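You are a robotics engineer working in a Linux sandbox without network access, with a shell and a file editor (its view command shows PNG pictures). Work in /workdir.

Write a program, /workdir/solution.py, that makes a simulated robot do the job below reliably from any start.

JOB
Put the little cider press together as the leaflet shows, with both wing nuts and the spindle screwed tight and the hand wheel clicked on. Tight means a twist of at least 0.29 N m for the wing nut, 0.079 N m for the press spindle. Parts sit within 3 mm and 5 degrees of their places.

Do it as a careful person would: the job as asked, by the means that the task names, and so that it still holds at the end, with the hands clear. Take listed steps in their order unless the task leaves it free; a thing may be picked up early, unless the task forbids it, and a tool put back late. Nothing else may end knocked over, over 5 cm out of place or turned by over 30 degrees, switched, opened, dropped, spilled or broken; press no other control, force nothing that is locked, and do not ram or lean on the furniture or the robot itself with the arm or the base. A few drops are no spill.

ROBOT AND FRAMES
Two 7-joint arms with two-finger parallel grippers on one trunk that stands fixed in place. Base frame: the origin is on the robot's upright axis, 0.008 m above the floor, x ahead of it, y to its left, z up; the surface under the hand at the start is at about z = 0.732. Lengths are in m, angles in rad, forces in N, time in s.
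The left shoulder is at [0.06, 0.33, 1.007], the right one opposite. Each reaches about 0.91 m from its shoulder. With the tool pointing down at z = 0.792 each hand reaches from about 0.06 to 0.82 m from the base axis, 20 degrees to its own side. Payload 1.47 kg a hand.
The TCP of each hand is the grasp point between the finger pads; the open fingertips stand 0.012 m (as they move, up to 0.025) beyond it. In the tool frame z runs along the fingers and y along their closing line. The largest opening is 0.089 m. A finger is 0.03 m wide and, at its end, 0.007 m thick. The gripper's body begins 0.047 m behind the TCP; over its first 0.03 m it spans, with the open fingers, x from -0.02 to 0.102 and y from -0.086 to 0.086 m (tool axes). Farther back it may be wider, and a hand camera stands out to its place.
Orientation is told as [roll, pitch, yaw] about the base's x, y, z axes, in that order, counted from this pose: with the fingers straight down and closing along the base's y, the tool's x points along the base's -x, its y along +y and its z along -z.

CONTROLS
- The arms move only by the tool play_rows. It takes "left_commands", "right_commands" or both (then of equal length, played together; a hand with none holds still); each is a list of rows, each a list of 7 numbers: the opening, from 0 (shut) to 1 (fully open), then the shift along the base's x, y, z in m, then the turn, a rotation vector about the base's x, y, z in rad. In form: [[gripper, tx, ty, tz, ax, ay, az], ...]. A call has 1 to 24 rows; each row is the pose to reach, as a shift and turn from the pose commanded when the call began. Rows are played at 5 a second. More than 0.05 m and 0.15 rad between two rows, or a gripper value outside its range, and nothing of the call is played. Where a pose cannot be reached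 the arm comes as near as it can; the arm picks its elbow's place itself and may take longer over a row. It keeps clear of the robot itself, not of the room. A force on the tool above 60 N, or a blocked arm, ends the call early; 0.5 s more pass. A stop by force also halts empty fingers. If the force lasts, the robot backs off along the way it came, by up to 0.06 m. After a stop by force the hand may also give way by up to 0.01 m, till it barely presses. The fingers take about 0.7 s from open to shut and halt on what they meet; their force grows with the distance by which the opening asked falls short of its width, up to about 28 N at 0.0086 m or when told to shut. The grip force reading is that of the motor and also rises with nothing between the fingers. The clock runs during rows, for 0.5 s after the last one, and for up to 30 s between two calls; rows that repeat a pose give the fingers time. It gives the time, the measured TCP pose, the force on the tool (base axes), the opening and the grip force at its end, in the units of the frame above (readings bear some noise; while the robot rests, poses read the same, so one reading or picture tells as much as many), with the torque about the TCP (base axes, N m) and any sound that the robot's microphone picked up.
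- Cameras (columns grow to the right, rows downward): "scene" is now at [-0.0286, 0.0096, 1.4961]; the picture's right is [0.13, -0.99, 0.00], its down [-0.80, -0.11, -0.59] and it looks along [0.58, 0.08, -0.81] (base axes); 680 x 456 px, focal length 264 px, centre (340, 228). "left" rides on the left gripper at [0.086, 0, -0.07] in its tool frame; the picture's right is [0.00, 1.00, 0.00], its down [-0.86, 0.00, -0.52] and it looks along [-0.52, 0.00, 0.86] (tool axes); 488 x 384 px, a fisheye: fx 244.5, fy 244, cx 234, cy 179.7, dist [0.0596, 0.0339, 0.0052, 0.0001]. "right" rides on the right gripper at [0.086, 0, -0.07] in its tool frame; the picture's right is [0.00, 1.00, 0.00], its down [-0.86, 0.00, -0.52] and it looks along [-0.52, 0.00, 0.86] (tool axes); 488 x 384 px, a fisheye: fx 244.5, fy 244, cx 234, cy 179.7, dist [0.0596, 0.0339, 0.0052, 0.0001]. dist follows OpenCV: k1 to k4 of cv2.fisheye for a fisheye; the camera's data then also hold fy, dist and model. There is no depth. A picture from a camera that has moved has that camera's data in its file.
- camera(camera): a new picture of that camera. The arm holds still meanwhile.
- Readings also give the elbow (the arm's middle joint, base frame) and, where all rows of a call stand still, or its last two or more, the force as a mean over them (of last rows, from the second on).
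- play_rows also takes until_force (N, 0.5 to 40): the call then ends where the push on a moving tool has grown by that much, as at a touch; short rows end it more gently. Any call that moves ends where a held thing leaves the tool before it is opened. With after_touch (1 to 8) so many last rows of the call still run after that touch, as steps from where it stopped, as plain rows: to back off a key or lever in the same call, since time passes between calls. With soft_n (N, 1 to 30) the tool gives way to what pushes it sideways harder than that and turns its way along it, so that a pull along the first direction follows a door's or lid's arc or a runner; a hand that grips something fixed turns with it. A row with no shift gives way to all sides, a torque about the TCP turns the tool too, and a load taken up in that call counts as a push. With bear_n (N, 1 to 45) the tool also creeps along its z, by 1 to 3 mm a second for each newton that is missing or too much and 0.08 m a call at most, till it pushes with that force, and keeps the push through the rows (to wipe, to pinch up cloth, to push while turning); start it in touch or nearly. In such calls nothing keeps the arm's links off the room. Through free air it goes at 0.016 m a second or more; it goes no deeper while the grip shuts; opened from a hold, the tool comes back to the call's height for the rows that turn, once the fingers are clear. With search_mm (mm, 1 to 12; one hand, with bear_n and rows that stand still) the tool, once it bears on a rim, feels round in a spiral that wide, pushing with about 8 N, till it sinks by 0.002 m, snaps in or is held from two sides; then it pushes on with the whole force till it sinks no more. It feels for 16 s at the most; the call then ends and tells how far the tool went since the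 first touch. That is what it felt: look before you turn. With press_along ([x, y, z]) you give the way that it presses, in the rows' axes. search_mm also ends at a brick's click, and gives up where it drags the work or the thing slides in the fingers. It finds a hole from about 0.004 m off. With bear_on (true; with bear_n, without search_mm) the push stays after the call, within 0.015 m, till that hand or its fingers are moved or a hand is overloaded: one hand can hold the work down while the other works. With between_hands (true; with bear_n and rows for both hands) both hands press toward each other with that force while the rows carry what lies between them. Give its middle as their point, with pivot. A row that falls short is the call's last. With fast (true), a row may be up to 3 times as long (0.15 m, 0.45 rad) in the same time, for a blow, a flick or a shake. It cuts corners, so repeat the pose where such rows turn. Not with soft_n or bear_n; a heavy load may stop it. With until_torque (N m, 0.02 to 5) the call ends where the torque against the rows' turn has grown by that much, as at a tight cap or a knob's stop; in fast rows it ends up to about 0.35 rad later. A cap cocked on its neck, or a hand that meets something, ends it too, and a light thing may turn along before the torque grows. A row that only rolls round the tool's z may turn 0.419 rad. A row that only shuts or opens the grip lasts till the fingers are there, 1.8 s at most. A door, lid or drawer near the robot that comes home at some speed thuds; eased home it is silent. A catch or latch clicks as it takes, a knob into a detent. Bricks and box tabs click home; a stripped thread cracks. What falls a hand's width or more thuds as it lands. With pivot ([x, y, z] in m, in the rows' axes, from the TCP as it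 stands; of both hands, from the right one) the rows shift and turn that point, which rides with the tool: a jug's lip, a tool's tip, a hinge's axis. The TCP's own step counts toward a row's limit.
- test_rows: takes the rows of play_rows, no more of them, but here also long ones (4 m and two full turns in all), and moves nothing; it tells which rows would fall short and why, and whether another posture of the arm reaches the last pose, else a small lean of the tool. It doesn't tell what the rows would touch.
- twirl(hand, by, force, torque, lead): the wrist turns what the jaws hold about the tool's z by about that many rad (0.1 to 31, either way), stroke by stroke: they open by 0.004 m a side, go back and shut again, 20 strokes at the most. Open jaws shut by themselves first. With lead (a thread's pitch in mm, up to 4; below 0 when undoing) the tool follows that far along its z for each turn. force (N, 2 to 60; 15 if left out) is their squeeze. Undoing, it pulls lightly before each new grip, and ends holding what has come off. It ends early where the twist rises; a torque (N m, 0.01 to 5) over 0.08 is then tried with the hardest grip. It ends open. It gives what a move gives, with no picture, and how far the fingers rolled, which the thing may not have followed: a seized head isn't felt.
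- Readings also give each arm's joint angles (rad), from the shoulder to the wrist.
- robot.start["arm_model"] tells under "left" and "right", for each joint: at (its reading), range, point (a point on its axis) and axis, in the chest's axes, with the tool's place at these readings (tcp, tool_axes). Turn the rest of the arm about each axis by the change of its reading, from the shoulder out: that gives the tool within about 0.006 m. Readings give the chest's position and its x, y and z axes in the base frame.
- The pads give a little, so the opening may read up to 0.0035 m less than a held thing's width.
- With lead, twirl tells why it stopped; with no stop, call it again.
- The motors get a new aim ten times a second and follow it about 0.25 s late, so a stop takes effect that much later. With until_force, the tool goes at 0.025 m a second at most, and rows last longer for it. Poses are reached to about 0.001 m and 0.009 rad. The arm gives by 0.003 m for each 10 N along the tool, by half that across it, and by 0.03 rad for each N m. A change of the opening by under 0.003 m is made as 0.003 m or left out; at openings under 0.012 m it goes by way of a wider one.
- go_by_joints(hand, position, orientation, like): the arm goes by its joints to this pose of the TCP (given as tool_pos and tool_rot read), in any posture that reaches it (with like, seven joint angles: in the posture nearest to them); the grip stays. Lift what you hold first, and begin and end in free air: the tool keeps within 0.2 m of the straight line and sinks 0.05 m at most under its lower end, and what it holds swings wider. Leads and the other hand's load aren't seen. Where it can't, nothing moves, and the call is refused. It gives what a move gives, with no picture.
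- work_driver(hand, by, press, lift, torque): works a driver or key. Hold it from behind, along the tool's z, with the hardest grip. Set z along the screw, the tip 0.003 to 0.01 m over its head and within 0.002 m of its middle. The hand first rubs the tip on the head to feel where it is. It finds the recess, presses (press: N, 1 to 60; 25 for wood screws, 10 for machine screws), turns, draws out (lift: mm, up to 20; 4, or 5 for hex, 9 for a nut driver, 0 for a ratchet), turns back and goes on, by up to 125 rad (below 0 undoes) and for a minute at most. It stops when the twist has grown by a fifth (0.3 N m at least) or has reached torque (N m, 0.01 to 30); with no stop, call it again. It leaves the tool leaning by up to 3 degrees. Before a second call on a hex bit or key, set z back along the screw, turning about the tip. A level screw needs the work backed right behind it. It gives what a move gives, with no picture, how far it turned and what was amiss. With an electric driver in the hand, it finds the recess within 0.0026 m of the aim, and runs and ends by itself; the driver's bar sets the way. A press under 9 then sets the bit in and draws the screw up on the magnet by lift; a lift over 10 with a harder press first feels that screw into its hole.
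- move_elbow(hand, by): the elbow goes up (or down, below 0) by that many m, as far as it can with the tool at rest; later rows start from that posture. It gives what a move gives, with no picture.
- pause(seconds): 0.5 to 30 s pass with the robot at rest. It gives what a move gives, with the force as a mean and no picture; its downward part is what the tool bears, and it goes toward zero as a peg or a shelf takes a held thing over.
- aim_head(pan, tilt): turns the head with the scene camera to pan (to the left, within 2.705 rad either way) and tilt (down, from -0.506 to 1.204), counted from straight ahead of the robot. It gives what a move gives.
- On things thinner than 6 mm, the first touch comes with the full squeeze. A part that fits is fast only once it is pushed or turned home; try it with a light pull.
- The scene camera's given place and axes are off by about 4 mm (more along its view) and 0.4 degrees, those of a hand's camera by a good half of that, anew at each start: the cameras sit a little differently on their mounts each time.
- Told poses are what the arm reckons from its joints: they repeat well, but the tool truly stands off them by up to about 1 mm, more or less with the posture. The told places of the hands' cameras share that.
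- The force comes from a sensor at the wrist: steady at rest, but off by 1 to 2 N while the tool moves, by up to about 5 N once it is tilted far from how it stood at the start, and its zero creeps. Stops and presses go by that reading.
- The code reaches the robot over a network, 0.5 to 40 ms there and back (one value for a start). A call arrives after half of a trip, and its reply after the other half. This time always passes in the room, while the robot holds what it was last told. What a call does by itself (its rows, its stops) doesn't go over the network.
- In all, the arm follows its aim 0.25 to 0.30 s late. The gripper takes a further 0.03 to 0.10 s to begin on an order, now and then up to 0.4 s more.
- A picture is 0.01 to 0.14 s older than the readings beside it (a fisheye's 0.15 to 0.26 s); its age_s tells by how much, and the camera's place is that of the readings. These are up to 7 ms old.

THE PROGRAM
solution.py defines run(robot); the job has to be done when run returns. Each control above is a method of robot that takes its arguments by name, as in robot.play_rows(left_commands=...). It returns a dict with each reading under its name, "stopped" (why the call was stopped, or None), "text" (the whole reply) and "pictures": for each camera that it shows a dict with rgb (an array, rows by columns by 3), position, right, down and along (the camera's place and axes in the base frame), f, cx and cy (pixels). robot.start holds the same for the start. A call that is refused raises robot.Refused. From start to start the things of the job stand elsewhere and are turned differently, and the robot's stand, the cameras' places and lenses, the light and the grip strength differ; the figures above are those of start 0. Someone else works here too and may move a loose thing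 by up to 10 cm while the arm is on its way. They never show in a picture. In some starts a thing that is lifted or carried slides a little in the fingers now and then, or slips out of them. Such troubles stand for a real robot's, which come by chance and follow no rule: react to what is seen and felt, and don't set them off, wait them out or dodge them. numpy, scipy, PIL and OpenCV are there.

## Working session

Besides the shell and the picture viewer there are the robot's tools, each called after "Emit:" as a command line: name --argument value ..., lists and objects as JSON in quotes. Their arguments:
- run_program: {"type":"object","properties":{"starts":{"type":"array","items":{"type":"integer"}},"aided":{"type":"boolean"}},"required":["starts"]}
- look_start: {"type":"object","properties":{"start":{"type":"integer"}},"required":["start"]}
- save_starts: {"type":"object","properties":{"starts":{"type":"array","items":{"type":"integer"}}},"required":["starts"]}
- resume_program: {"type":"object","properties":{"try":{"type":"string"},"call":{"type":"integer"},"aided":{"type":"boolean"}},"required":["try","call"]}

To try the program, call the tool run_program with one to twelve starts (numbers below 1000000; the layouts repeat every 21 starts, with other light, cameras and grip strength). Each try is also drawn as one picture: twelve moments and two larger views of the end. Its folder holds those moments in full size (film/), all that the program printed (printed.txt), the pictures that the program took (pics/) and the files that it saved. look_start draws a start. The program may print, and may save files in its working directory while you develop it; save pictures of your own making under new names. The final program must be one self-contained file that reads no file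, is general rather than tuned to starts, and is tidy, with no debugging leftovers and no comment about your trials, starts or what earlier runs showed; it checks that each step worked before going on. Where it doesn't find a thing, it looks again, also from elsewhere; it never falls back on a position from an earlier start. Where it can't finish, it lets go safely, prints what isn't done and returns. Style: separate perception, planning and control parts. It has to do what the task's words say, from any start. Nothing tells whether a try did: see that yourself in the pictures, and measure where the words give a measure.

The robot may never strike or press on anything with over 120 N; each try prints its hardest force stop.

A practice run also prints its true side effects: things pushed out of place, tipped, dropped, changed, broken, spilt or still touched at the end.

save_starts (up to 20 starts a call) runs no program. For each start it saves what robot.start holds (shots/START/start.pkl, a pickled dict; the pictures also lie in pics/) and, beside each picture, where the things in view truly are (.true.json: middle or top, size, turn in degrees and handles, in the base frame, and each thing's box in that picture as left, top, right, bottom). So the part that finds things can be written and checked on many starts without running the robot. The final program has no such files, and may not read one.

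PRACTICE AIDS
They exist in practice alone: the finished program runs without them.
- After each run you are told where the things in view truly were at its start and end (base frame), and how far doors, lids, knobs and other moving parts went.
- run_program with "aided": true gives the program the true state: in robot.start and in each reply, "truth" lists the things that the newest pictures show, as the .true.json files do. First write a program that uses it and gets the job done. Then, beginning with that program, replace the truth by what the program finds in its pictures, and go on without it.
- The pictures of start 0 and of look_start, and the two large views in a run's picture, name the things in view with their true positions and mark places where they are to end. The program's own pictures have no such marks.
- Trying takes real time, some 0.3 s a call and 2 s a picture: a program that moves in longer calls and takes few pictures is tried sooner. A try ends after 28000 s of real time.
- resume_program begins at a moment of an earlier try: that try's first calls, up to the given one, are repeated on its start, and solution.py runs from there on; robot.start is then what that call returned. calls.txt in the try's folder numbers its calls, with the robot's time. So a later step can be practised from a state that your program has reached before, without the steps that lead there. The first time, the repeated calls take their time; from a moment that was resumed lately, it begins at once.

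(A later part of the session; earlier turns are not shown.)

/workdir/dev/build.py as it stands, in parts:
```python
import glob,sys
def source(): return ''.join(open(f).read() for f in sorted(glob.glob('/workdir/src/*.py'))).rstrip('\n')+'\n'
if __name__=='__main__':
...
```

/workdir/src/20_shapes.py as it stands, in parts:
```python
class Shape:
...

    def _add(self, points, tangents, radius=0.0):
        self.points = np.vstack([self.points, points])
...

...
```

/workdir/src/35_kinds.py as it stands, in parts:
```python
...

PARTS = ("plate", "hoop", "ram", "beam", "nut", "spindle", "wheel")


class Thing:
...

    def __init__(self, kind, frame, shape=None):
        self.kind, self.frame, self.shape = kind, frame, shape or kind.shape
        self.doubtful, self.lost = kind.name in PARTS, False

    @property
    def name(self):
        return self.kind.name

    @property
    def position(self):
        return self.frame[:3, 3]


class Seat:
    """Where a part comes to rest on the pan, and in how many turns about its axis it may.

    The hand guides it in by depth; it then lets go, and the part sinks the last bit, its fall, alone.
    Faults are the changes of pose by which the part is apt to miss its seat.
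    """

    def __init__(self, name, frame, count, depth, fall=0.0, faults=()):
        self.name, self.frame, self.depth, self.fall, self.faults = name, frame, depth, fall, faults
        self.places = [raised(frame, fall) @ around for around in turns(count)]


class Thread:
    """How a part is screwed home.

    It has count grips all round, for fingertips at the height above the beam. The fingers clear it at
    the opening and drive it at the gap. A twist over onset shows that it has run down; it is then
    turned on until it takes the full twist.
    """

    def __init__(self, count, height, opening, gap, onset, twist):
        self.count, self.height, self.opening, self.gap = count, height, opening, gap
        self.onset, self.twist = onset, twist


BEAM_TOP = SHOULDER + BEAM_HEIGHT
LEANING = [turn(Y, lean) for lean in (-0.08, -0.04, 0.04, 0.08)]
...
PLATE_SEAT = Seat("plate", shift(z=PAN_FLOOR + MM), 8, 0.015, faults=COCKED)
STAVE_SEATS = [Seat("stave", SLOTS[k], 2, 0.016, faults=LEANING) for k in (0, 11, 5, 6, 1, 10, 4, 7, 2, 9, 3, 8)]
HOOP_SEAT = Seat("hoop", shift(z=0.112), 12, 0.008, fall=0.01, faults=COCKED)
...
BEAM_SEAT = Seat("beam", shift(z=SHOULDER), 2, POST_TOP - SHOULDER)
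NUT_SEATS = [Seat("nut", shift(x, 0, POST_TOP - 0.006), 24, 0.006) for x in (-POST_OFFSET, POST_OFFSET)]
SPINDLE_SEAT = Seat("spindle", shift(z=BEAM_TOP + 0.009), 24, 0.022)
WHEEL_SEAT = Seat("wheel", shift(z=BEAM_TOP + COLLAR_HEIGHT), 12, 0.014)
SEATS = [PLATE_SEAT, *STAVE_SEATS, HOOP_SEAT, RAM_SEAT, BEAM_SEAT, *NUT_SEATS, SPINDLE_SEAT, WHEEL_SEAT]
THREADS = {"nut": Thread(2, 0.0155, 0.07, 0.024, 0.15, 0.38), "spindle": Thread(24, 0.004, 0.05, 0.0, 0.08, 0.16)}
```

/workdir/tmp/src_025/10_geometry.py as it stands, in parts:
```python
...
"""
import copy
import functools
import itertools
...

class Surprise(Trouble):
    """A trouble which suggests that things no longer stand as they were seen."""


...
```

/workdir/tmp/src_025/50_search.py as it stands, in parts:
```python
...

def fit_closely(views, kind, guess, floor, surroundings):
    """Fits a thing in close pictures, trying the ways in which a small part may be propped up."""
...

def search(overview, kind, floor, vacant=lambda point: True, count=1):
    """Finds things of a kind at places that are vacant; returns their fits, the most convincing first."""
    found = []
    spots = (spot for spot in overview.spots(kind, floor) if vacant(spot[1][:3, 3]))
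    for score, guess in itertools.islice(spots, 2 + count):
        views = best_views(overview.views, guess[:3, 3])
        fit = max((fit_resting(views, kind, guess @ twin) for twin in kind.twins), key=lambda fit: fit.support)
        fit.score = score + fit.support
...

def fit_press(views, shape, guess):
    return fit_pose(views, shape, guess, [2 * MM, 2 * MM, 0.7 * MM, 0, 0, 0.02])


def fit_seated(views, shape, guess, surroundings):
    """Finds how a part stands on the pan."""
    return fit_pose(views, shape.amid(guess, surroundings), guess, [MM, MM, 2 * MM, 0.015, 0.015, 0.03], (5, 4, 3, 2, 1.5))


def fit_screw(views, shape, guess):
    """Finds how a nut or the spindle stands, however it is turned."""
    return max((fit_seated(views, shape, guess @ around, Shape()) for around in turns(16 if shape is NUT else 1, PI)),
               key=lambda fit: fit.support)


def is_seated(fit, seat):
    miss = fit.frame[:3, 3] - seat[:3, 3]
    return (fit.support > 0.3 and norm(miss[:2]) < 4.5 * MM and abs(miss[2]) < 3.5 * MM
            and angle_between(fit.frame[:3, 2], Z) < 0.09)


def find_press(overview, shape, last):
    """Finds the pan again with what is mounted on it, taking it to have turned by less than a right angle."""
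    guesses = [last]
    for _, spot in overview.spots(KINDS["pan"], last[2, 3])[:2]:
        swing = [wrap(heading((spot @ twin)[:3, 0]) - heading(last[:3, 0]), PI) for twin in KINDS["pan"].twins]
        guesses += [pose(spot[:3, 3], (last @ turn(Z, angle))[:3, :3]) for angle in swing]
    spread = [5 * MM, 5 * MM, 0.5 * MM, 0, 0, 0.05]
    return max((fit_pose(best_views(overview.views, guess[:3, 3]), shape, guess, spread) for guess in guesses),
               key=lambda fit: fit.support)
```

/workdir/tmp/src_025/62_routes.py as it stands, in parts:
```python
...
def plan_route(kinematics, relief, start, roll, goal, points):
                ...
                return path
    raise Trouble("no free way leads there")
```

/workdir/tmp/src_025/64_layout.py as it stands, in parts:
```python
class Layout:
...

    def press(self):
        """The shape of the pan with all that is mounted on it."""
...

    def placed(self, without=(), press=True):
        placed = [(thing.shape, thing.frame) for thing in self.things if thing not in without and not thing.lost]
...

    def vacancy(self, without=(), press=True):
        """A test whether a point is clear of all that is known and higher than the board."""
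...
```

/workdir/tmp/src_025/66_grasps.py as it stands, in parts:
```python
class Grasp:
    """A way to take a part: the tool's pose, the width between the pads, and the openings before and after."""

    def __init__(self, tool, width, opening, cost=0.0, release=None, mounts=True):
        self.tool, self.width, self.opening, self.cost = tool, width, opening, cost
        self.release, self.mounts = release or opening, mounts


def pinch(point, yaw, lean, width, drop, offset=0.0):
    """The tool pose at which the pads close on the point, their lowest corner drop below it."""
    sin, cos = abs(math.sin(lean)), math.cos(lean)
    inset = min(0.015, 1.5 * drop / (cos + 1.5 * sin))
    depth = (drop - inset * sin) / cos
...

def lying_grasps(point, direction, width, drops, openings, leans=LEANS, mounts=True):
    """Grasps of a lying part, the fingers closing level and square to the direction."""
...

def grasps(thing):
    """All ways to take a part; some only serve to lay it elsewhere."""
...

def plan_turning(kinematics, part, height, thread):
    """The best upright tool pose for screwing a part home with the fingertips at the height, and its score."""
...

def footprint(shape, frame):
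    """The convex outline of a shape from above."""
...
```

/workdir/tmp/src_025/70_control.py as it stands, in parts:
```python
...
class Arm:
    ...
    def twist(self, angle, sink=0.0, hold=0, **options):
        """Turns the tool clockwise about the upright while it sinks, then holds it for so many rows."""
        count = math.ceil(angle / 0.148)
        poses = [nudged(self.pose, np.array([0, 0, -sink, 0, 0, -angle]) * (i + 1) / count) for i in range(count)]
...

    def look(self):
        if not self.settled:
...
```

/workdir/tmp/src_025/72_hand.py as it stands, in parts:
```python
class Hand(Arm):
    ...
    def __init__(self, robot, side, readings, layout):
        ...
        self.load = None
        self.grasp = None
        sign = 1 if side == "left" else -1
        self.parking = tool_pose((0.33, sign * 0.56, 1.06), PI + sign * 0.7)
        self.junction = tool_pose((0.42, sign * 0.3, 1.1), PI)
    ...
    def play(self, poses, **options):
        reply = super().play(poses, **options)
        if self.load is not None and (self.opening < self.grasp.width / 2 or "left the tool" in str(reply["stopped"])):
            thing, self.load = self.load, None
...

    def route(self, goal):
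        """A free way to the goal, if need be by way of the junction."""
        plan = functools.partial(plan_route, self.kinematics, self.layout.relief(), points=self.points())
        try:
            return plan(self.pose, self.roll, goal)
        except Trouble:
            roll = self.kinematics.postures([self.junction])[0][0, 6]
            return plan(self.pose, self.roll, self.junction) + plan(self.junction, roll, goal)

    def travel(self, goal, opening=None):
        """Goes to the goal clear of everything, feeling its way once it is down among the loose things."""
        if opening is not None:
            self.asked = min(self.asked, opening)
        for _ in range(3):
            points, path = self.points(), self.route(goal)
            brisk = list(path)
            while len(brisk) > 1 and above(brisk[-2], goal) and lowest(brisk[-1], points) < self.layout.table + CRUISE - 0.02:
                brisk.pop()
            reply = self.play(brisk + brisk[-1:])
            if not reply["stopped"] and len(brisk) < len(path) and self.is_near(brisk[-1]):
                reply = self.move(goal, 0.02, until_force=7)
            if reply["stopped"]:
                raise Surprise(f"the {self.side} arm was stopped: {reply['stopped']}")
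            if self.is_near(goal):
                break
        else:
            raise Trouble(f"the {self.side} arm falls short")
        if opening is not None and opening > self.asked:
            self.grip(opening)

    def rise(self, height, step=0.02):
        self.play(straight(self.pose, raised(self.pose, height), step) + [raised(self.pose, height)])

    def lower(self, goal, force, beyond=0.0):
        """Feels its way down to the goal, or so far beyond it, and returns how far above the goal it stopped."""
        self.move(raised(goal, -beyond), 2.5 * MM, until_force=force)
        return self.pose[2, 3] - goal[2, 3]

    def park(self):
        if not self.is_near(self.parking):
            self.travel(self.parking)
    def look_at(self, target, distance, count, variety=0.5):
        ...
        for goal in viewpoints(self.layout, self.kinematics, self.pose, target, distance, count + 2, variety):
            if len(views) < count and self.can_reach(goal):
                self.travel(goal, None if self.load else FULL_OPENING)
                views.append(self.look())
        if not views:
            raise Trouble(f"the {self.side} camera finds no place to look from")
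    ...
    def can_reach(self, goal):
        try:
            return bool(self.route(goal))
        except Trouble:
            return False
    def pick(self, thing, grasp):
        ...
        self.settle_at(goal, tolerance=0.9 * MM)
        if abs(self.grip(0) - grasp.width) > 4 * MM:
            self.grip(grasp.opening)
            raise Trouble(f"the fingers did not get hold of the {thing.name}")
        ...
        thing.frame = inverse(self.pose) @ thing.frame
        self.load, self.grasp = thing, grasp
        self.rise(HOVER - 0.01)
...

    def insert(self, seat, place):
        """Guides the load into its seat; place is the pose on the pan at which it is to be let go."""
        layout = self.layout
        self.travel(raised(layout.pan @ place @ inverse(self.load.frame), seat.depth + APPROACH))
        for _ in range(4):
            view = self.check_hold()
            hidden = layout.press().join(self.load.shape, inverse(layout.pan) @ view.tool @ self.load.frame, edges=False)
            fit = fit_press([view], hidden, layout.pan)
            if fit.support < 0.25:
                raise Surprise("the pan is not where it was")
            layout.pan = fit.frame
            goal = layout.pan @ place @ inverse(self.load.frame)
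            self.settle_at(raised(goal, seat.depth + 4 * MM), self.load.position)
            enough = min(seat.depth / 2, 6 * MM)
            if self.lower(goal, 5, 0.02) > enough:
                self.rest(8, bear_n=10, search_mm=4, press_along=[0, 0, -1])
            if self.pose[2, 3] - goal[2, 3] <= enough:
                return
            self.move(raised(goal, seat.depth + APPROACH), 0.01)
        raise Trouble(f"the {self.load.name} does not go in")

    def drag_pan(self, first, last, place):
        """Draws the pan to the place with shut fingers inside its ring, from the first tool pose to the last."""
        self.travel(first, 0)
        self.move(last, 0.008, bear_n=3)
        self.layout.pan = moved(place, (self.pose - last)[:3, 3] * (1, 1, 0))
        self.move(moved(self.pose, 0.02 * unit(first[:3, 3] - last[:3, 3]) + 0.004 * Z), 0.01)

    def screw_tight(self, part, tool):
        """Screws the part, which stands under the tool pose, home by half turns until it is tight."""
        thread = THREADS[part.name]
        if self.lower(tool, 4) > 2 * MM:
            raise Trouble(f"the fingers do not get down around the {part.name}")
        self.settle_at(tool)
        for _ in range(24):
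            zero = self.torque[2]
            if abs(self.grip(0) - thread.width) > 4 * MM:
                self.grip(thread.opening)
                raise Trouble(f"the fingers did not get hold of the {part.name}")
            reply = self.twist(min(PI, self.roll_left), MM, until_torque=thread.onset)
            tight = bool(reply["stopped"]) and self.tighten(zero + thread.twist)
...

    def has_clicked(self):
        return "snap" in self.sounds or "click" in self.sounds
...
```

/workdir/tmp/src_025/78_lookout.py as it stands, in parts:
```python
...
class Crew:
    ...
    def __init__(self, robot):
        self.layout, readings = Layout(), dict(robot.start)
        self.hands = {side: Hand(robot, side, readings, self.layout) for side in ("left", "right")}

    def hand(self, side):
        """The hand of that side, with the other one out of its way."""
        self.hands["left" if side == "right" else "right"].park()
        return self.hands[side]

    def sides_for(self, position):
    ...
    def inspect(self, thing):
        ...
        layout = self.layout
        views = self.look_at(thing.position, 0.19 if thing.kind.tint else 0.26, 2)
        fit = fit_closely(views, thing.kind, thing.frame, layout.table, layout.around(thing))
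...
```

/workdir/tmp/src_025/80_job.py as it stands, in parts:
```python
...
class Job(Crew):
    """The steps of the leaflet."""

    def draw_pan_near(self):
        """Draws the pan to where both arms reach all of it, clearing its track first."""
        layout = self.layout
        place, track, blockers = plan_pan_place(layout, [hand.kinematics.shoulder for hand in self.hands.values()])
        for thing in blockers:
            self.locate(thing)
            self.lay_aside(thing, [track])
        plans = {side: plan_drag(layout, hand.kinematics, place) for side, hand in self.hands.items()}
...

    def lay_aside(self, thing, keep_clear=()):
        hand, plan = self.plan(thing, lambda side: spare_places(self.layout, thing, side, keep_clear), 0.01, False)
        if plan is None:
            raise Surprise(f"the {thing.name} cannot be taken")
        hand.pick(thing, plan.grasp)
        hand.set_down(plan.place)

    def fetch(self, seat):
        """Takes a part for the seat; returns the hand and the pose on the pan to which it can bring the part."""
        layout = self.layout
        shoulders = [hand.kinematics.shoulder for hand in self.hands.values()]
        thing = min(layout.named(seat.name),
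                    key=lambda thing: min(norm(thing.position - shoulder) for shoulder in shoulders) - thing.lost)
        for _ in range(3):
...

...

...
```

```bash
cd /workdir && python3 tmp/t7.py runs/025_start{25,31,32,26,30} | cut -c1-400; cat > tmp/e.py <<'EOF'
import sys; sys.path.insert(0,'/workdir/dev')
from ed import *
S='/workdir/src/'
sub(S+'10_geometry.py','''class Surprise(Trouble):''','''class Shortfall(Trouble):
    """The trouble that an arm does not get to where it should go."""


class Surprise(Trouble):''')
sub(S+'20_shapes.py','''    def _add(self''','''    @property
    def middle(self):
        corners = np.vstack(self.hulls)
        return (corners.min(0) + corners.max(0)) / 2

    def _add(self''')
sub(S+'35_kinds.py','''        return self.frame[:3, 3]

''','''        return self.frame[:3, 3]

    @property
    def middle(self):
        return carry(self.frame, self.shape.middle)

    @property
    def tilt(self):
        return angle_between(self.frame[:3, 2], Z)

''')
sub(S+'50_search.py','if vacant(spot[1][:3, 3]))','if vacant(carry(spot[1], kind.shape.middle)))')
cut(S+'50_search.py','def fit_closely','def search','''def best_of(fits):
    return max(fits, key=lambda fit: fit.support)


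def fit_closely(views, kind, guess, floor, surroundings):
    """Fits a thing in close pictures, trying the ways in which a small part may be propped up."""
    for _ in range(2):
        guesses = [guess]
        if kind.tint:
            level = flat((*guess[:2, 3], floor), heading((guess @ inverse(kind.rest))[:3, 0])) @ kind.rest
            guesses += [raised(level @ twin @ slant, lift)
                        for twin in kind.twins for slant in kind.slants for lift in (0, BOARD_HEIGHT)]
        rough = [fit_resting(views, kind, frame, reaches=(9, 6, 4, 3)) for frame in guesses]
        rough.sort(key=lambda fit: -fit.support)
        best = best_of(fit_resting(views, kind, fit.frame, 3 * MM, (3, 2, 2, 1.5)) for fit in rough[:4])
        guess, change = best.frame, norm(best.frame[:2, 3] - guess[:2, 3])
        if change < 3 * MM and best.support > 0.45:
            break
    return fit_resting(views, kind, guess, 2 * MM, (2, 1.5), kind.shape.amid(guess, surroundings))


''')
sub(S+'50_search.py','''fit = max((fit_resting(views, kind, guess @ twin) for twin in kind.twins), key=lambda fit: fit.support)''','''fit = best_of(fit_resting(views, kind, guess @ twin) for twin in kind.twins)''')
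cut(S+'50_search.py','def fit_press','def find_press','''def fit_press(views, shape, guess):
    spread = [2 * MM, 2 * MM, 0.7 * MM, 0, 0, 0.02]
    return best_of(fit_pose(views, shape, guess, spread, (*first, 4, 3, 2, 1.5)) for first in ((), (12, 9, 6)))


def fit_seated(views, shape, guesses, surroundings):
    """Finds how a part stands on the pan, starting from each of the guesses."""
    spread = [MM, MM, 2 * MM, 0.015, 0.015, 0.03]
    return best_of(fit_pose(views, shape.amid(guess, surroundings), guess, spread, (5, 4, 3, 2, 1.5))
                   for guess in guesses)


def fit_screw(views, shape, seat):
    """Finds how a nut or the spindle stands over its seat on the beam, however far it is screwed down."""
    guesses = [raised(seat, height) @ around
               for height in (0, 4 * MM, 8 * MM) for around in turns(16 if shape is NUT else 1, PI)]
    return fit_seated(views, shape, guesses, Shape())


def is_seated(fit, seat, tilt):
    miss = fit.frame[:3, 3] - seat[:3, 3]
    return (fit.support > 0.3 and norm(miss[:2]) < 4.5 * MM and abs(miss[2]) < 3.5 * MM
            and angle_between(fit.frame[:3, 2], Z) < tilt)


''')
sub(S+'50_search.py','''    return max((fit_pose(best_views(overview.views, guess[:3, 3]), shape, guess, spread) for guess in guesses),
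               key=lambda fit: fit.support)''','''    return best_of(fit_pose(best_views(overview.views, guess[:3, 3]), shape, guess, spread) for guess in guesses)''')
cut(S+'64_layout.py','    def press(self)','    def placed','''    def press(self, without=()):
        """The shape of the pan with all that is mounted on it."""
        shape = Shape().join(PAN)
        for part in self.mounted:
            if part not in without:
                shape.join(part.shape, part.frame, edges=part.name not in ("nut", "plate"))
        return shape

''')
cut(S+'64_layout.py','    def vacancy',None,'''    def vacancy(self, without=()):
        """A test whether a thing's middle can be at a point, clear of all that is known and higher than the board."""
        relief = self.relief(without)
        small = [thing.middle for thing in self.things if thing.kind.tint and thing not in without and not thing.lost]
        return lambda point: (relief.room([shift(*point[:2], self.table + 0.012)], np.zeros((1, 3)))[0] >= 0
                              and all(norm(point[:2] - middle[:2]) > 0.015 for middle in small))


''')
EOF
python3 tmp/e.py; cat > tmp/t10.py <<'EOF'
import sys; sys.path.insert(0,'/workdir/tmp'); sys.path.insert(0,'/workdir/dev')
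from v import *
def laststate(run,tag):
    n=int(tag[1:5]); return [f for f in sorted(glob.glob(f'/workdir/runs/{run}/state*.pk')) if int(f[-7:-3])<n][-1].split('runs/')[1]
def test(run,tags,extra=()):
    L,K,s=state(laststate(run,tags[0])); vs=[lv(f'/workdir/runs/{run}/{t}.pkl') for t in tags]
    T=pickle.load(open(f'/workdir/runs/{run}/{tags[-1]}.pkl','rb'))['truth']
    n=len(L.mounted)
    for p,seat in zip(L.mounted,SEATS): p.frame=seat.frame
    seat=SEATS[n]; new=Thing(KINDS[seat.name],seat.frame); t=time.time()
    f=fit_press(vs,L.press().join(new.shape,new.frame,edges=False),raised(L.pan,L.table-L.pan[2,3])); print(run,tags,s['label'],'press %.2f'%f.support,difference(L.pan,f.frame)*1000,'%.1fs'%(time.time()-t)); L.pan=f.frame
    tr={}
    for t in T:
        c=carry(inverse(L.pan),t['centre'])
        if t['name']=='oak stave' and norm(c[:2])<.08: tr[round((np.degrees(heading(c))-15)/30)%12]=(round(norm(c[:2])*1000,1),t['tilt'])
        elif norm(c[:2])<.02: tr[t['name'].split()[-1]]=(c*1000,t['tilt'])
    L.mounted.append(new)
    for p,seat in list(zip(L.mounted,SEATS))[::-1]:
        if p is not new and p.name!='stave': continue
        t=time.time(); home=L.pan@seat.frame
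        f=fit_seated(vs,p.shape,[home]+[home@x for x in seat.faults],Shape().join(L.press([p]),L.pan,edges=False)); d=difference(np.eye(4),inverse(home)@f.frame)
        f0=fit_seated(vs,p.shape,[home],Shape().join(L.press([p]),L.pan,edges=False))
        p.frame=inverse(L.pan)@f.frame
        k=round((np.degrees(heading(seat.frame[:3,3]))-15)/30)%12 if p.name=='stave' else p.name
        print('  ',k,'sup %.2f (%.2f) n %d'%(f.support,f0.support,f.count),(d[:3]*1000).round(1),np.degrees(d[3:]).round(1),'r %.1f'%(norm(p.middle[:2])*1000),tr.get(k),'%.1fs'%(time.time()-t))
if __name__=='__main__':
    for a in sys.argv[1:]: r,*t=a.split(':'); test(r,t)
EOF
ls runs/025_start33/v03[1-4]*; python3 tmp/t10.py 025_start34:v0258l:v0262l 025_start28:v0332l:v0334l 025_start32:v0130l:v0134l
```

```text
025_start25 [0313l step15hoop slot4 r63.7 t2] [0313l step15hoop slot5 r63.3 t3] [0635r step22tight slot4 r65.3 t0] [0663r step23spindle slot5 r64.7 t1] END []
025_start31 END []
025_start32 END []
025_start26 END []
025_start30 END []
runs/025_start33/v0311l.pkl
runs/025_start33/v0318l.pkl
runs/025_start33/v0325l.pkl
runs/025_start33/v0329r.pkl
runs/025_start33/v0331r.pkl
runs/025_start33/v0333r.pkl
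runs/025_start33/v0340r.pkl
runs/025_start33/v0348r.pkl
025_start34 ['v0258l', 'v0262l'] mounting the stave press 0.55 [-0.65 -0.16 -0.44  0.    0.   -2.56] 0.2s
   7 sup 0.60 (0.30) n 240 [ 1.3  0.6 -1.8] [ 0.  -5.2  0.6] r 62.8 (62.1, 5) 0.1s
   4 sup 0.62 (0.62) n 177 [ 0.1  0.2 -0.7] [-0.1  0.1 -0. ] r 66.2 (66.4, 0) 0.1s
   10 sup 0.62 (0.62) n 264 [ 0.1 -0.1 -1.8] [ 0.1  0.1 -0.4] r 66.2 (66.4, 0) 0.1s
   1 sup 0.66 (0.66) n 243 [ 0.1  0.1 -1.8] [-0.   0.1  0.4] r 66.2 (65.7, 0) 0.1s
   6 sup 0.65 (0.65) n 190 [-0.2  0.5 -1.9] [ 0.1  0.1 -0.5] r 65.9 (65.6, 0) 0.1s
   5 sup 0.69 (0.69) n 192 [-0.2 -0.  -1.7] [-0.1 -0.1 -1. ] r 65.7 (65.3, 0) 0.1s
   11 sup 0.61 (0.61) n 188 [ 0.3  0.2 -1.8] [0.1 0.1 0.2] r 66.4 (66.9, 0) 0.1s
   0 sup 0.66 (0.66) n 213 [-0.1 -0.2 -1.9] [-0.1 -0.1  0.5] r 65.8 (65.6, 0) 0.1s
025_start28 ['v0332l', 'v0334l'] mounting the hoop press 0.49 [-0.27  0.15 -0.15  0.    0.    3.79] 0.5s
   hoop sup 0.88 (0.72) n 467 [-0.8 -0.3 10. ] [ 2.2 -6.6 -0.1] r 2.1 (array([ -2.5 ,  -0.82, 130.46]), 7) 0.3s
   8 sup 0.57 (0.57) n 189 [ 0.2 -0.1  2.3] [-0.1  0.6  0.2] r 66.7 (66.4, 0) 0.2s
   3 sup 0.50 (0.50) n 74 [ 0.6 -0.1  1.3] [ 0.3  0.7 -0. ] r 67.3 (66.1, 0) 0.2s
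   9 sup 0.63 (0.62) n 175 [ 1.6 -0.2  1.9] [ 0.1 -3.5  0.3] r 64.6 (65.6, 0) 0.2s
   2 sup 0.47 (0.43) n 75 [-0.3  0.2 -0. ] [0.  2.2 0.4] r 67.7 (66.8, 0) 0.2s
   7 sup 0.63 (0.63) n 189 [0.4 0.1 2.8] [-0.3  0.3  0.8] r 66.7 (66.0, 0) 0.2s
   4 sup 0.40 (0.38) n 60 [-0.3 -0.1 -0.1] [-0.   2.1 -0. ] r 67.5 (65.6, 0) 0.2s
   10 sup 0.63 (0.63) n 176 [-0.3 -0.1 -0.3] [-0.  -0.3 -0.4] r 65.4 (66.0, 0) 0.2s
   1 sup 0.51 (0.51) n 104 [ 0.1 -0.3 -0.1] [0.2 0.2 0.1] r 66.3 (66.3, 0) 0.2s
   6 sup 0.60 (0.60) n 166 [ 0.2  0.2 -1.1] [ 0.  -0.2  0.9] r 66.0 (66.7, 0) 0.2s
   5 sup 0.53 (0.48) n 173 [0.8 0.2 0.4] [-0.  -0.9  0.7] r 66.0 (66.1, 0) 0.2s
   11 sup 0.53 (0.53) n 170 [-0.2 -0.2  0.2] [-0.1 -0.1 -0.1] r 65.7 (66.2, 0) 0.2s
   0 sup 0.40 (0.38) n 128 [-0.1 -0.2  0. ] [-0.   2.4  0.3] r 68.0 (67.5, 3) 0.2s
025_start32 ['v0130l', 'v0134l'] mounting the stave press 0.66 [ 0.04 -0.22 -0.89  0.    0.   -3.52] 0.1s
   5 sup 0.69 (0.69) n 228 [-0.8  0.6 -1. ] [ 0.3  1.  -0.3] r 66.1 (66.7, 1) 0.1s
   11 sup 0.62 (0.62) n 227 [-0.7 -0.  -0.2] [ 0.1 -0.1 -0.8] r 65.2 (66.1, 0) 0.1s
   0 sup 0.68 (0.65) n 237 [-0.7  0.3  1.6] [0.4 0.8 0.3] r 66.0 (66.0, 0) 0.1s
```

```bash
cd /workdir && cat > tmp/e.py <<'EOF'
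import sys; sys.path.insert(0,'/workdir/dev')
from ed import *
S='/workdir/src/'
sub(S+'10_geometry.py','import copy\n','import contextlib\nimport copy\n')
cut(S+'50_search.py','def fit_seated','def find_press','''def fit_seated(views, shape, guess, surroundings, faults=()):
    """Finds how a part stands on the pan: about as guessed, unless one of the faulty poses fits clearly better."""
    spread = [MM, MM, 2 * MM, 0.015, 0.015, 0.03]
    fits = [fit_pose(views, shape.amid(frame, surroundings), frame, spread, (5, 4, 3, 2, 1.5))
            for frame in (guess, *faults)]
    return max(fits, key=lambda fit: fit.support + 0.04 * (fit is fits[0]))


def fit_screw(views, shape, home):
    """Finds how a nut or the spindle stands over its home on the beam, however far it is screwed down."""
    return best_of(fit_seated(views, shape, raised(home, height) @ around, Shape())
                   for height in (0, 4 * MM, 8 * MM) for around in turns(16 if shape is NUT else 1, PI))


def is_seated(fit, home, tilt):
    miss = fit.frame[:3, 3] - home[:3, 3]
    return (fit.support > 0.3 and norm(miss[:2]) < 4.5 * MM and abs(miss[2]) < 3.5 * MM
            and angle_between(fit.frame[:3, 2], Z) < tilt)


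''')
# seats
cut(S+'35_kinds.py','class Seat','class Thread','''class Seat:
    """Where a part comes to rest on the pan, and in how many turns about its axis it may.

    The hand guides it in by depth; it then lets go, and the part sinks the last bit, its fall, alone.
    It may then stand at up to the given tilt. Faults are changes of pose by which it is apt to be off.
    """

    def __init__(self, name, frame, count, depth, fall=0.0, tilt=0.06, faults=()):
        self.name, self.frame, self.depth, self.fall, self.tilt, self.faults = name, frame, depth, fall, tilt, faults
        self.places = [raised(frame, fall) @ around for around in turns(count)]


''')
sub(S+'35_kinds.py','''STAVE_SEATS = [Seat("stave", SLOTS[k], 2, 0.016, faults=LEANING) for k in (0, 11, 5, 6, 1, 10, 4, 7, 2, 9, 3, 8)]''','''STAVE_SEATS = [Seat("stave", SLOTS[k], 2, 0.016, tilt=0.125, faults=LEANING)
               for k in (0, 11, 5, 6, 1, 10, 4, 7, 2, 9, 3, 8)]''')
sub(S+'35_kinds.py','24, 0.006) for x','24, 0.006, tilt=0.125) for x')
sub(S+'35_kinds.py','24, 0.022)','24, 0.022, tilt=0.125)')
sub(S+'35_kinds.py','''        self.doubtful, self.lost = kind.name in PARTS, False
''','''        self.doubtful, self.lost = kind.name in PARTS, False
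        self.seat = None
''')
sub(S+'62_routes.py','raise Trouble("no free way','raise Shortfall("no free way')
sub(S+'64_layout.py','''    def press(self''','''    def leaning_staves(self):
        return [part for part in self.mounted if part.name == "stave" and part.tilt > 0.038]

    def press(self''')
sub(S+'64_layout.py','''    def placed(self''','''    def follow_pan(self, views, newcomer=None):
        """Refits the pan in the pictures; a newcomer is the shape and pose of a part that hides some of it."""
        guess, shape = raised(self.pan, self.table - self.pan[2, 3]), self.press()
        if newcomer is not None:
            shape.join(newcomer[0], inverse(guess) @ newcomer[1], edges=False)
        fit = fit_press(views, shape, guess)
        if fit.support < 0.25:
            raise Surprise("the pan is not where it was")
        self.pan = fit.frame

    def follow_staves(self, views):
        """Finds how each mounted stave leans, if the pictures show it."""
        for stave in self.mounted:
            if stave.name == "stave":
                fit = self.fit_in_seat(views, stave, self.pan @ stave.seat.frame)
                if fit.support > 0.3 and fit.count > 50:
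                    self.note_mounted(stave, fit.frame)

    def fit_in_seat(self, views, part, home, *others):
        surroundings = Shape().join(self.press([part]), self.pan, edges=False)
        return fit_seated(views, part.shape, home, surroundings, [*others, *(home @ way for way in part.seat.faults)])

    def note_mounted(self, part, frame):
        """Notes a part as standing in its seat; its height there is better known than pictures tell it."""
        frame = inverse(self.pan) @ (frame if part.name == "stave" else aligned(frame, Z))
        part.frame = raised(frame, part.seat.frame[2, 3] - frame[2, 3])
        if part in self.things:
            self.things.remove(part)
            self.mounted.append(part)

    def placed(self''')
# grasps
cut(S+'66_grasps.py','class Grasp','def pinch','''class Grasp:
    """A way to take a part: the tool's pose, the width between the pads, and the openings before and after.

    The pads may close further than that width by its slack. Not every grasp serves to mount the part.
    """

    def __init__(self, tool, width, opening, cost=0.0, release=None, slack=4 * MM, mounts=True):
        self.tool, self.width, self.opening, self.cost = tool, width, opening, cost
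        self.release, self.slack, self.mounts = release or opening, slack, mounts


''')
cut(S+'66_grasps.py','def lying_grasps','def grasps','''def lying_grasps(point, direction, width, drops, openings, leans=LEANS, **traits):
    """Grasps of a lying part, the fingers closing level and square to the direction."""
    return [Grasp(pinch(point, heading(direction) + side, lean, width, drop, offset), width, opening,
                  0.5 * abs(lean) + 100 * (drops[0] - drop) + 50 * abs(offset) + 40 * (openings[0] - opening), **traits)
            for side in (0, PI) for lean in leans
            for drop in drops for opening in openings for offset in ((0, -8 * MM, 8 * MM) if lean == 0 else (0,))]


def nut_grasps(frame):
    """A lying nut is mounted when held by both wing tips; if one of them is down, the fingers scrape the table.

    Held along its axis, by its whole height or by its hub, it can only be laid elsewhere.
    """
    dip = abs(frame[2, 0]) * NUT_SPAN / 2
    tips, across = carry(frame, (0, 0, 0.017)) - dip * Z, np.cross(frame[:3, 0], Z)
    drops, leans = ([0.0078, 0.005], LEANS) if dip < 3 * MM else ([0.004, 0.003, 0.002, 0.001], [0])
    middle, hub, span = carry(frame, Z * 0.0116), carry(frame, Z * NUT_HUB / 2) + 0.008 * Z, frame[:3, 0]
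    return (lying_grasps(tips, across, NUT_SPAN * norm(span[:2]), drops, [0.06, 0.054], leans)
            + lying_grasps(middle, span, 0.0232, [0.0078, 0.005, 0.002], [0.038, 0.031], slack=0.015, mounts=False)
            + lying_grasps(hub, span, 0.014, [0.012, 0.0045, 0.003], [0.026, 0.02], [0], mounts=False))


''')
cut(S+'66_grasps.py','def plan_turning','def footprint','''def plan_turning(kinematics, home, thread):
    """The best upright tool pose for screwing a part down to its home, and its score."""
    centre = home[:3, 3] + Z * (thread.height + fingertip(0.024))
    tools = [tool_pose(centre, heading((home @ around)[:3, 0])) for around in turns(thread.count)]
    angles, ease = kinematics.postures(tools)
    scores = np.where(ease > 0, np.minimum(ease, 0.5) - 0.1 * np.abs(kinematics.roll_sense * angles[:, 6] + 1.9), -99)
    return tools[int(np.argmax(scores))], scores.max()


def plan_righting(layout, kinematics, stave):
    """A loose grasp around a stave's top, and around the hoop if that is on, which stands the stave up; or None."""
    hooped = any(part.name == "hoop" for part in layout.mounted)
    middle, width, opening = (0.0027, 0.0175, 0.04) if hooped else (0, 0.012, 0.034)
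    angles = list(itertools.product((PI / 2, -PI / 2), np.arange(-0.5, 0.65, 0.1)))
    tools = [layout.pan @ stave.seat.frame @ pinch((middle, 0, 0.094), yaw, lean, width, 0.01) for yaw, lean in angles]
    scores = rate_places(layout.relief(), kinematics, tools, [opening] * len(tools), 0.01)
    best = int(np.argmax(scores - [2 * abs(lean) for _, lean in angles]))
    return Grasp(tools[best], width, opening) if scores[best] > -9 else None


''')
# control
sub(S+'70_control.py','''    @property
    def roll(self):
        return self._reading("joint angles")[6]
''','''    @property
    def joints(self):
        return np.array(self._reading("joint angles"))

    @property
    def roll(self):
        return self.joints[6]
''')
sub(S+'70_control.py','''    def look(self):''','''    def ease_off(self, unloaded):
        """Gives way to whatever pushes the tool sideways beyond the unloaded reading."""
        for _ in range(3):
            push = (self.force - unloaded) * (1, 1, 0)
            if norm(push) > 1.5:
                self.play([moved(self.pose, 0.3 * MM * unit(push) + 0.15 * MM * push)] * 3)

    def raise_elbow(self):
        """Swings the elbow back up, in steps so small that the tool hardly leaves its place."""
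        for _ in range(5):
            change = wrap(self.kinematics.postures([self.pose])[0][0] - self.joints)
            posture = self.joints + change * 0.6 / max(0.6, abs(change[2]))
            if abs(change[2]) < 0.2 or abs(posture[6]) > ROLL_LIMIT:
                break
            self.call("go_by_joints", hand=self.side, position=self._reading("tool_pos"),
                      orientation=self._reading("tool_rot"), like=posture.tolist())

    def look(self):''')
sub(S+'72_hand.py','''        self.grasp = None
''','''        self.grasp = None
        self.held_width = 0.0
''')
sub(S+'72_hand.py','self.opening < self.grasp.width / 2','self.opening < self.held_width / 2')
cut(S+'72_hand.py','    def route','    def rise','''    def route(self, goal):
        """A free way to the goal, if need be by way of the junction."""
        plan = functools.partial(plan_route, self.kinematics, self.layout.relief(), points=self.points())
        try:
            return plan(self.pose, self.roll, goal)
        except Shortfall:
            roll = self.kinematics.postures([self.junction])[0][0, 6]
            return plan(self.pose, self.roll, self.junction) + plan(self.junction, roll, goal)

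    def follow(self, path, **options):
        """Runs through poses that should be free."""
        reply = self.play(path, **options)
        if reply["stopped"]:
            raise Surprise(f"the {self.side} arm was stopped: {reply['stopped']}")

    def travel(self, goal, opening=None):
        """Goes to the goal clear of everything, feeling its way once it is down among the loose things."""
        if opening is not None:
            self.asked = min(self.asked, opening)
        points, lofty = self.points(), self.layout.table + CRUISE - 0.02
        if abs(self.joints[2]) > 0.45:
            path = self.route(goal)
            for index in np.nonzero(self.layout.relief().room(path, points, 0.035) > 17 * MM)[0]:
                if lowest(path[index], points) > lofty:
                    self.follow(path[:index + 1] + [path[index]])
                    self.raise_elbow()
                    break
        for _ in range(3):
            path = self.route(goal)
            brisk = list(path)
            while len(brisk) > 1 and above(brisk[-2], goal) and lowest(brisk[-1], points) < lofty:
                brisk.pop()
            self.follow(brisk + brisk[-1:])
            if len(brisk) < len(path) and self.is_near(brisk[-1]):
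                self.follow(straight(self.pose, goal, 0.02), until_force=7)
            if self.is_near(goal):
                break
        else:
            raise Shortfall(f"the {self.side} arm falls short")
        if opening is not None and opening > self.asked:
            self.grip(opening)

''')
sub(S+'72_hand.py','''    def lower(self, goal, force, beyond=0.0):''','''    def lower(self, goal, force, beyond=0.0, step=2.5 * MM):''')
sub(S+'72_hand.py','''raised(goal, -beyond), 2.5 * MM, until''','''raised(goal, -beyond), step, until''')
sub(S+'72_hand.py','''            if len(views) < count and self.can_reach(goal):
                self.travel(goal, None if self.load else FULL_OPENING)
                views.append(self.look())
''','''            if len(views) < count:
                with contextlib.suppress(Shortfall):
                    self.travel(goal, None if self.load else FULL_OPENING)
                    views.append(self.look())
''')
sub(S+'72_hand.py','''            return bool(self.route(goal))
        except Trouble:''','''            return bool(self.route(goal))
        except Shortfall:''')
sub(S+'72_hand.py','''        if abs(self.grip(0) - grasp.width) > 4 * MM:
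            self.grip(grasp.opening)''','''        if not -grasp.slack < self.grip(0) - grasp.width < 4 * MM:
            self.grip(grasp.opening)''')
sub(S+'72_hand.py','self.load, self.grasp = thing, grasp','self.load, self.grasp, self.held_width = thing, grasp, self.opening')
cut(S+'72_hand.py','    def insert','    def has_clicked','''    def insert(self, seat, place):
        """Guides the load into its seat; place is the pose on the pan at which it is to be let go."""
        layout, enough = self.layout, min(seat.depth / 2, 7.5 * MM)
        self.travel(raised(layout.pan @ place @ inverse(self.load.frame), seat.depth + APPROACH))
        for attempt in range(4):
            view = self.check_hold()
            layout.follow_pan([view], (self.load.shape, view.tool @ self.load.frame))
            goal = layout.pan @ place @ inverse(self.load.frame)
            self.settle_at(raised(goal, seat.depth + 4 * MM), self.load.position)
            unloaded = self.force
            entered = self.feel_in(goal, max(enough, seat.depth - 8.5 * MM))
            if self.height_over(goal) > enough and (entered or attempt > 1):
                self.rest(8, bear_n=10, search_mm=4, press_along=[0, 0, -1])
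            if -4.5 * MM - seat.fall < self.height_over(goal) <= enough:
                if seat.fall:
                    self.rise(1.5 * MM)
                return self.ease_off(unloaded)
            self.rise(seat.depth + APPROACH - self.height_over(goal), 0.01)
        raise Trouble(f"the {self.load.name} does not go in")

    def feel_in(self, goal, rim):
        """Lowers the tool toward the goal and tells whether it got below the rim, a height over the goal.

        Where the load catches, it is lifted a little and tried again close beside that spot.
        """
        unloaded = self.force
        self.lower(goal, 5, 8 * MM, 1.5 * MM)
        pushed = heading(self.force - unloaded)
        for sixth in (0, 1, -1, 2, -2, 3):
            if self.height_over(goal) > rim:
                aim = moved(goal, 1.3 * MM * bearing(pushed + sixth * PI / 3))
                self.settle_at(raised(aim, self.height_over(goal) + 3 * MM), self.load.position)
                self.lower(aim, 5, 8 * MM, 1.5 * MM)
        return self.height_over(goal) <= rim

    def drag_pan(self, first, last, place):
        """Draws the pan to the place with shut fingers inside its ring, from the first tool pose to the last."""
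        self.travel(first, 0)
        self.move(last, 0.005, bear_n=3)
        self.layout.pan = moved(place, (self.pose - last)[:3, 3] * (1, 1, 0))
        self.move(moved(self.pose, 0.02 * unit(first[:3, 3] - last[:3, 3]) + 0.004 * Z), 0.01)

    def enclose(self, grasp):
        """Closes the fingers to the grasp's width for a moment."""
        self.travel(raised(grasp.tool, HOVER - 0.012), grasp.opening)
        if self.lower(grasp.tool, 3) < 2 * MM:
            self.settle_at(grasp.tool)
            for opening in (grasp.width + 0.012, grasp.width + 0.005, grasp.width, grasp.width + 0.008):
                self.grip(opening)
        self.rise(HOVER)

    def screw_tight(self, part, tool):
        """Screws the part, which stands under the tool pose, home by half turns until it is tight."""
        thread = THREADS[part.name]
        if self.lower(tool, 4) > 2 * MM:
            raise Trouble(f"the fingers do not get down around the {part.name}")
        self.settle_at(tool)
        for _ in range(24):
            if self.roll_left < 1.5:
                self.wind_back(tool[:3, 3])
            zero = self.torque[2]
            self.grip(thread.gap)
            reply = self.twist(min(PI, self.roll_left - 1.0), MM, until_torque=thread.onset)
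            tight = bool(reply["stopped"]) and self.tighten(thread, zero)
            self.grip(thread.opening)
            if tight:
                return self.rise(HOVER)
            self.wind_back(tool[:3, 3])
        raise Trouble(f"the {part.name} does not get tight")

    def tighten(self, thread, zero):
        """Grips firmly, turns on in small steps and tells whether the part then takes the thread's full twist."""
        if thread.lag:
            self.twist(-thread.lag, hold=1)
            self.grip(0)
        twists, spare = [], thread.spare
        while len(twists) < 40 and self.roll_left > 0.03:
            self.twist(0.024, hold=2)
            twists.append(self.torque[2] - zero)
            steady = sum(twists[-4:]) / 4
            if steady >= thread.twist or spare < thread.spare:
                spare -= 1
            if spare < 0 or twists[-1] > thread.twist + 0.3:
                return True
            if len(twists) >= 10 and steady < thread.onset / 2:
                break
        return False

    def wind_back(self, centre):
        """Turns the open hand back by half a turn, if the wrist has the room for it."""
        yaw, angle = tilt_and_yaw(self.pose)[1], PI * (self.roll_left + PI < 2 * ROLL_LIMIT)
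        self.play([tool_pose(centre, yaw + angle * min(i / 11, 1)) for i in range(1, 13)], fast=True)

''')
sub(S+'72_hand.py','''        return self.pose[2, 3] - goal[2, 3]

''','''        return self.height_over(goal)

''')
sub(S+'72_hand.py','''    def route(self''','''    def height_over(self, goal):
        return self.pose[2, 3] - goal[2, 3]

    def route(self''')
sub(S+'70_control.py','count = math.ceil(angle / 0.148)','count = math.ceil(abs(angle) / 0.148)')
cut(S+'35_kinds.py','class Thread','BEAM_TOP = ','''class Thread:
    """How a part is screwed home.

    It has count grips all round, for fingertips at the height above the beam. The fingers clear it at
    the opening and drive it at the gap, where it trails them by the angle lag. A twist over onset shows
    that it has run down; it is then turned on until it takes the full twist, and by spare steps more.
    """

    def __init__(self, count, height, opening, gap, lag, onset, twist, spare):
        self.count, self.height, self.opening, self.gap, self.lag = count, height, opening, gap, lag
        self.onset, self.twist, self.spare = onset, twist, spare


''')
cut(S+'35_kinds.py','THREADS = ',None,'''THREADS = {"nut": Thread(2, 0.0155, 0.07, 0.024, 0.52, 0.15, 0.38, 5),
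           "spindle": Thread(24, 0.004, 0.05, 0.0, 0.0, 0.08, 0.15, 2)}


''')
sub(S+'78_lookout.py','self.look_at(thing.position, 0.19','self.look_at(thing.middle, 0.19')
# job
cut(S+'80_job.py','    def lay_aside','    def click_wheel_on','''    def lay_aside(self, thing, keep_clear=()):
        """Lays the thing onto a free place, or else a neighbour which keeps the fingers from it."""
        layout = self.layout
        outline = footprint(thing.shape, thing.frame)
        gaps = {other: gap(outline, footprint(other.shape, other.frame))
                for other in layout.things if other.name in PARTS and other is not thing and not other.lost}
        for part in [thing] + [other for other in sorted(gaps, key=gaps.get) if gaps[other] < 0.06]:
            self.locate(part)
            hand, plan = self.plan(part, lambda side: spare_places(layout, part, side, keep_clear), 0.01, False)
            if plan:
                hand.pick(part, plan.grasp)
                return hand.set_down(plan.place)
        raise Surprise(f"the {thing.name} cannot be taken")

    def part_for(self, seat):
        """The part that is meant for the seat: the nearest of its kind when the seat's turn comes."""
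        shoulders = [hand.kinematics.shoulder for hand in self.hands.values()]
        thing = min(self.layout.named(seat.name), key=lambda thing: (
            thing.seat is not seat, min(norm(thing.position - shoulder) for shoulder in shoulders)))
        thing.seat = seat
        return thing

    def fetch(self, thing):
        """Takes the part; returns the hand and the pose on the pan to which it can bring the part."""
        layout, seat = self.layout, thing.seat
        for _ in range(4):
            self.locate(thing)
            hand, plan = self.plan(thing, lambda side: [layout.pan @ place for place in seat.places], seat.depth)
            if plan:
                place = inverse(layout.pan) @ plan.place
                hand.pick(thing, plan.grasp)
                return hand, place
            self.lay_aside(thing)
        raise Trouble(f"the {thing.name} cannot be brought to its place")

    def mount(self, seat):
        """Sets a part into its seat and sees that it sits there."""
        layout, thing = self.layout, self.part_for(seat)
        if thing is not self.unconfirmed:
            if layout.leaning_staves() and norm(thing.middle[:2] - layout.pan[:2, 3]) < 0.03:
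                self.lay_aside(thing)
                self.right_staves()
            hand, place = self.fetch(thing)
            for listener in self.hands.values():
                listener.sounds = ""
            hand.insert(seat, place)
            self.unconfirmed = hand.release()
        self.confirm(thing)

    def confirm(self, thing):
        """Looks whether the part that was just let go sits in its seat, and how the staves stand."""
        layout, seat = self.layout, thing.seat
        views = self.working.look_at(thing.middle, 0.2, 2)
        layout.follow_pan(views, (thing.shape, raised(thing.frame, -seat.fall)))
        self.unconfirmed = None
        home = flat((layout.pan @ seat.frame)[:3, 3], heading(thing.frame[:3, 0]))
        fit = layout.fit_in_seat(views, thing, home, thing.frame)
        if not is_seated(fit, home, seat.tilt):
            thing.frame, thing.lost = fit.frame, fit.support < 0.3
            layout.follow_staves(views)
            raise Trouble(f"the {thing.name} does not sit in its place")
        layout.note_mounted(thing, fit.frame)
        if thing.name in BASKET:
            layout.follow_staves(views)

    def right_staves(self):
        """Stands up the staves that lean in their slots, as far as the fingers get at them."""
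        layout = self.layout
        for _ in range(3):
            plans = [(side, plan_righting(layout, hand.kinematics, stave), stave)
                     for side, hand in self.hands.items() for stave in layout.leaning_staves()]
            righted = []
            for side, grasp, stave in plans:
                if grasp and stave not in righted:
                    self.hand(side).enclose(grasp)
                    stave.frame = stave.seat.frame
                    righted.append(stave)
            if not righted:
                return
            views = self.working.look_at(carry(layout.pan, righted[-1].middle), 0.22, 3)
            layout.follow_pan(views)
            layout.follow_staves(views)

    def screw_tight(self):
        """Screws the part that was mounted last down onto the beam."""
        layout, part = self.layout, self.layout.mounted[-1]
        thread, foot = THREADS[part.name], shift(*part.seat.frame[:2, 3], BEAM_TOP)

        def turning(hand):
            return plan_turning(hand.kinematics, layout.pan @ foot @ turn(Z, heading(part.frame[:3, 0])), thread)

        def sight(views):
            layout.follow_pan(views)
            fit = fit_screw(views, part.shape, layout.pan @ foot)
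            if fit.support < 0.3:
                raise Surprise(f"the {part.name} is not where it was")
            part.frame = inverse(layout.pan) @ fit.frame

        hand = max(self.hands.values(), key=lambda hand: turning(hand)[1] + 0.15 * (hand is self.working))
        self.hand(hand.side).travel(raised(turning(hand)[0], HOVER + 0.005), thread.opening)
        sight([hand.look()])
        tool = turning(hand)[0]
        hand.travel(raised(tool, HOVER))
        hand.screw_tight(part, tool)
        sight(hand.look_at((layout.pan @ foot)[:3, 3], 0.18, 2))
        if abs(part.position[2] - BEAM_TOP) > 3 * MM:
            raise Trouble(f"the {part.name} is tight but not down on the beam")
        part.frame = foot @ turn(Z, heading(part.frame[:3, 0]))

''')
sub(S+'80_job.py','''    """The steps of the leaflet."""
''','''    """The steps of the leaflet."""

    def __init__(self, robot):
        super().__init__(robot)
        self.unconfirmed = None
''')
sub(S+'80_job.py','''            self.locate(thing)
            self.lay_aside(thing, [track])''','''            self.lay_aside(thing, [track])''')
cut(S+'80_job.py','        for seat in [PLATE_SEAT','            if seat.name in THREADS','''        for seat in SEATS:
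            yield f"mounting the {seat.name}", functools.partial(self.mount, seat)
            if seat.name in BASKET:
                yield "standing the staves upright", self.right_staves
''')
sub(S+'35_kinds.py','''"spindle", "wheel")
''','''"spindle", "wheel")
BASKET = ("stave", "hoop", "ram")
''')
sub(S+'78_lookout.py','''for side in ("left", "right")}
''','''for side in ("left", "right")}
        self.working = self.hands["right"]
''')
sub(S+'78_lookout.py','''        return self.hands[side]
''','''        self.working = self.hands[side]
        return self.working
''')
EOF
python3 tmp/e.py; grep -n "blockers" -B3 -A10 src/80_job.py | head -40
```

```text
12-    def draw_pan_near(self):
13-        """Draws the pan to where both arms reach all of it, clearing its track first."""
14-        layout = self.layout
15:        place, track, blockers = plan_pan_place(layout, [hand.kinematics.shoulder for hand in self.hands.values()])
16:        for thing in blockers:
17-            self.lay_aside(thing, [track])
18-        plans = {side: plan_drag(layout, hand.kinematics, place) for side, hand in self.hands.items()}
19-        side = max(plans, key=lambda side: plans[side][0])
20-        if norm(place - layout.pan) > 0 and plans[side][0] > -9:
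21-            self.hand(side).drag_pan(*plans[side][1:], place)
22-        self.gauge()
23-
24-    def plan(self, thing, places_for, depth, to_mount=True):
25-        """A hand and its plan to bring the thing to one of the places for its side, or None."""
26-        for side in self.sides_for(thing.position):
```

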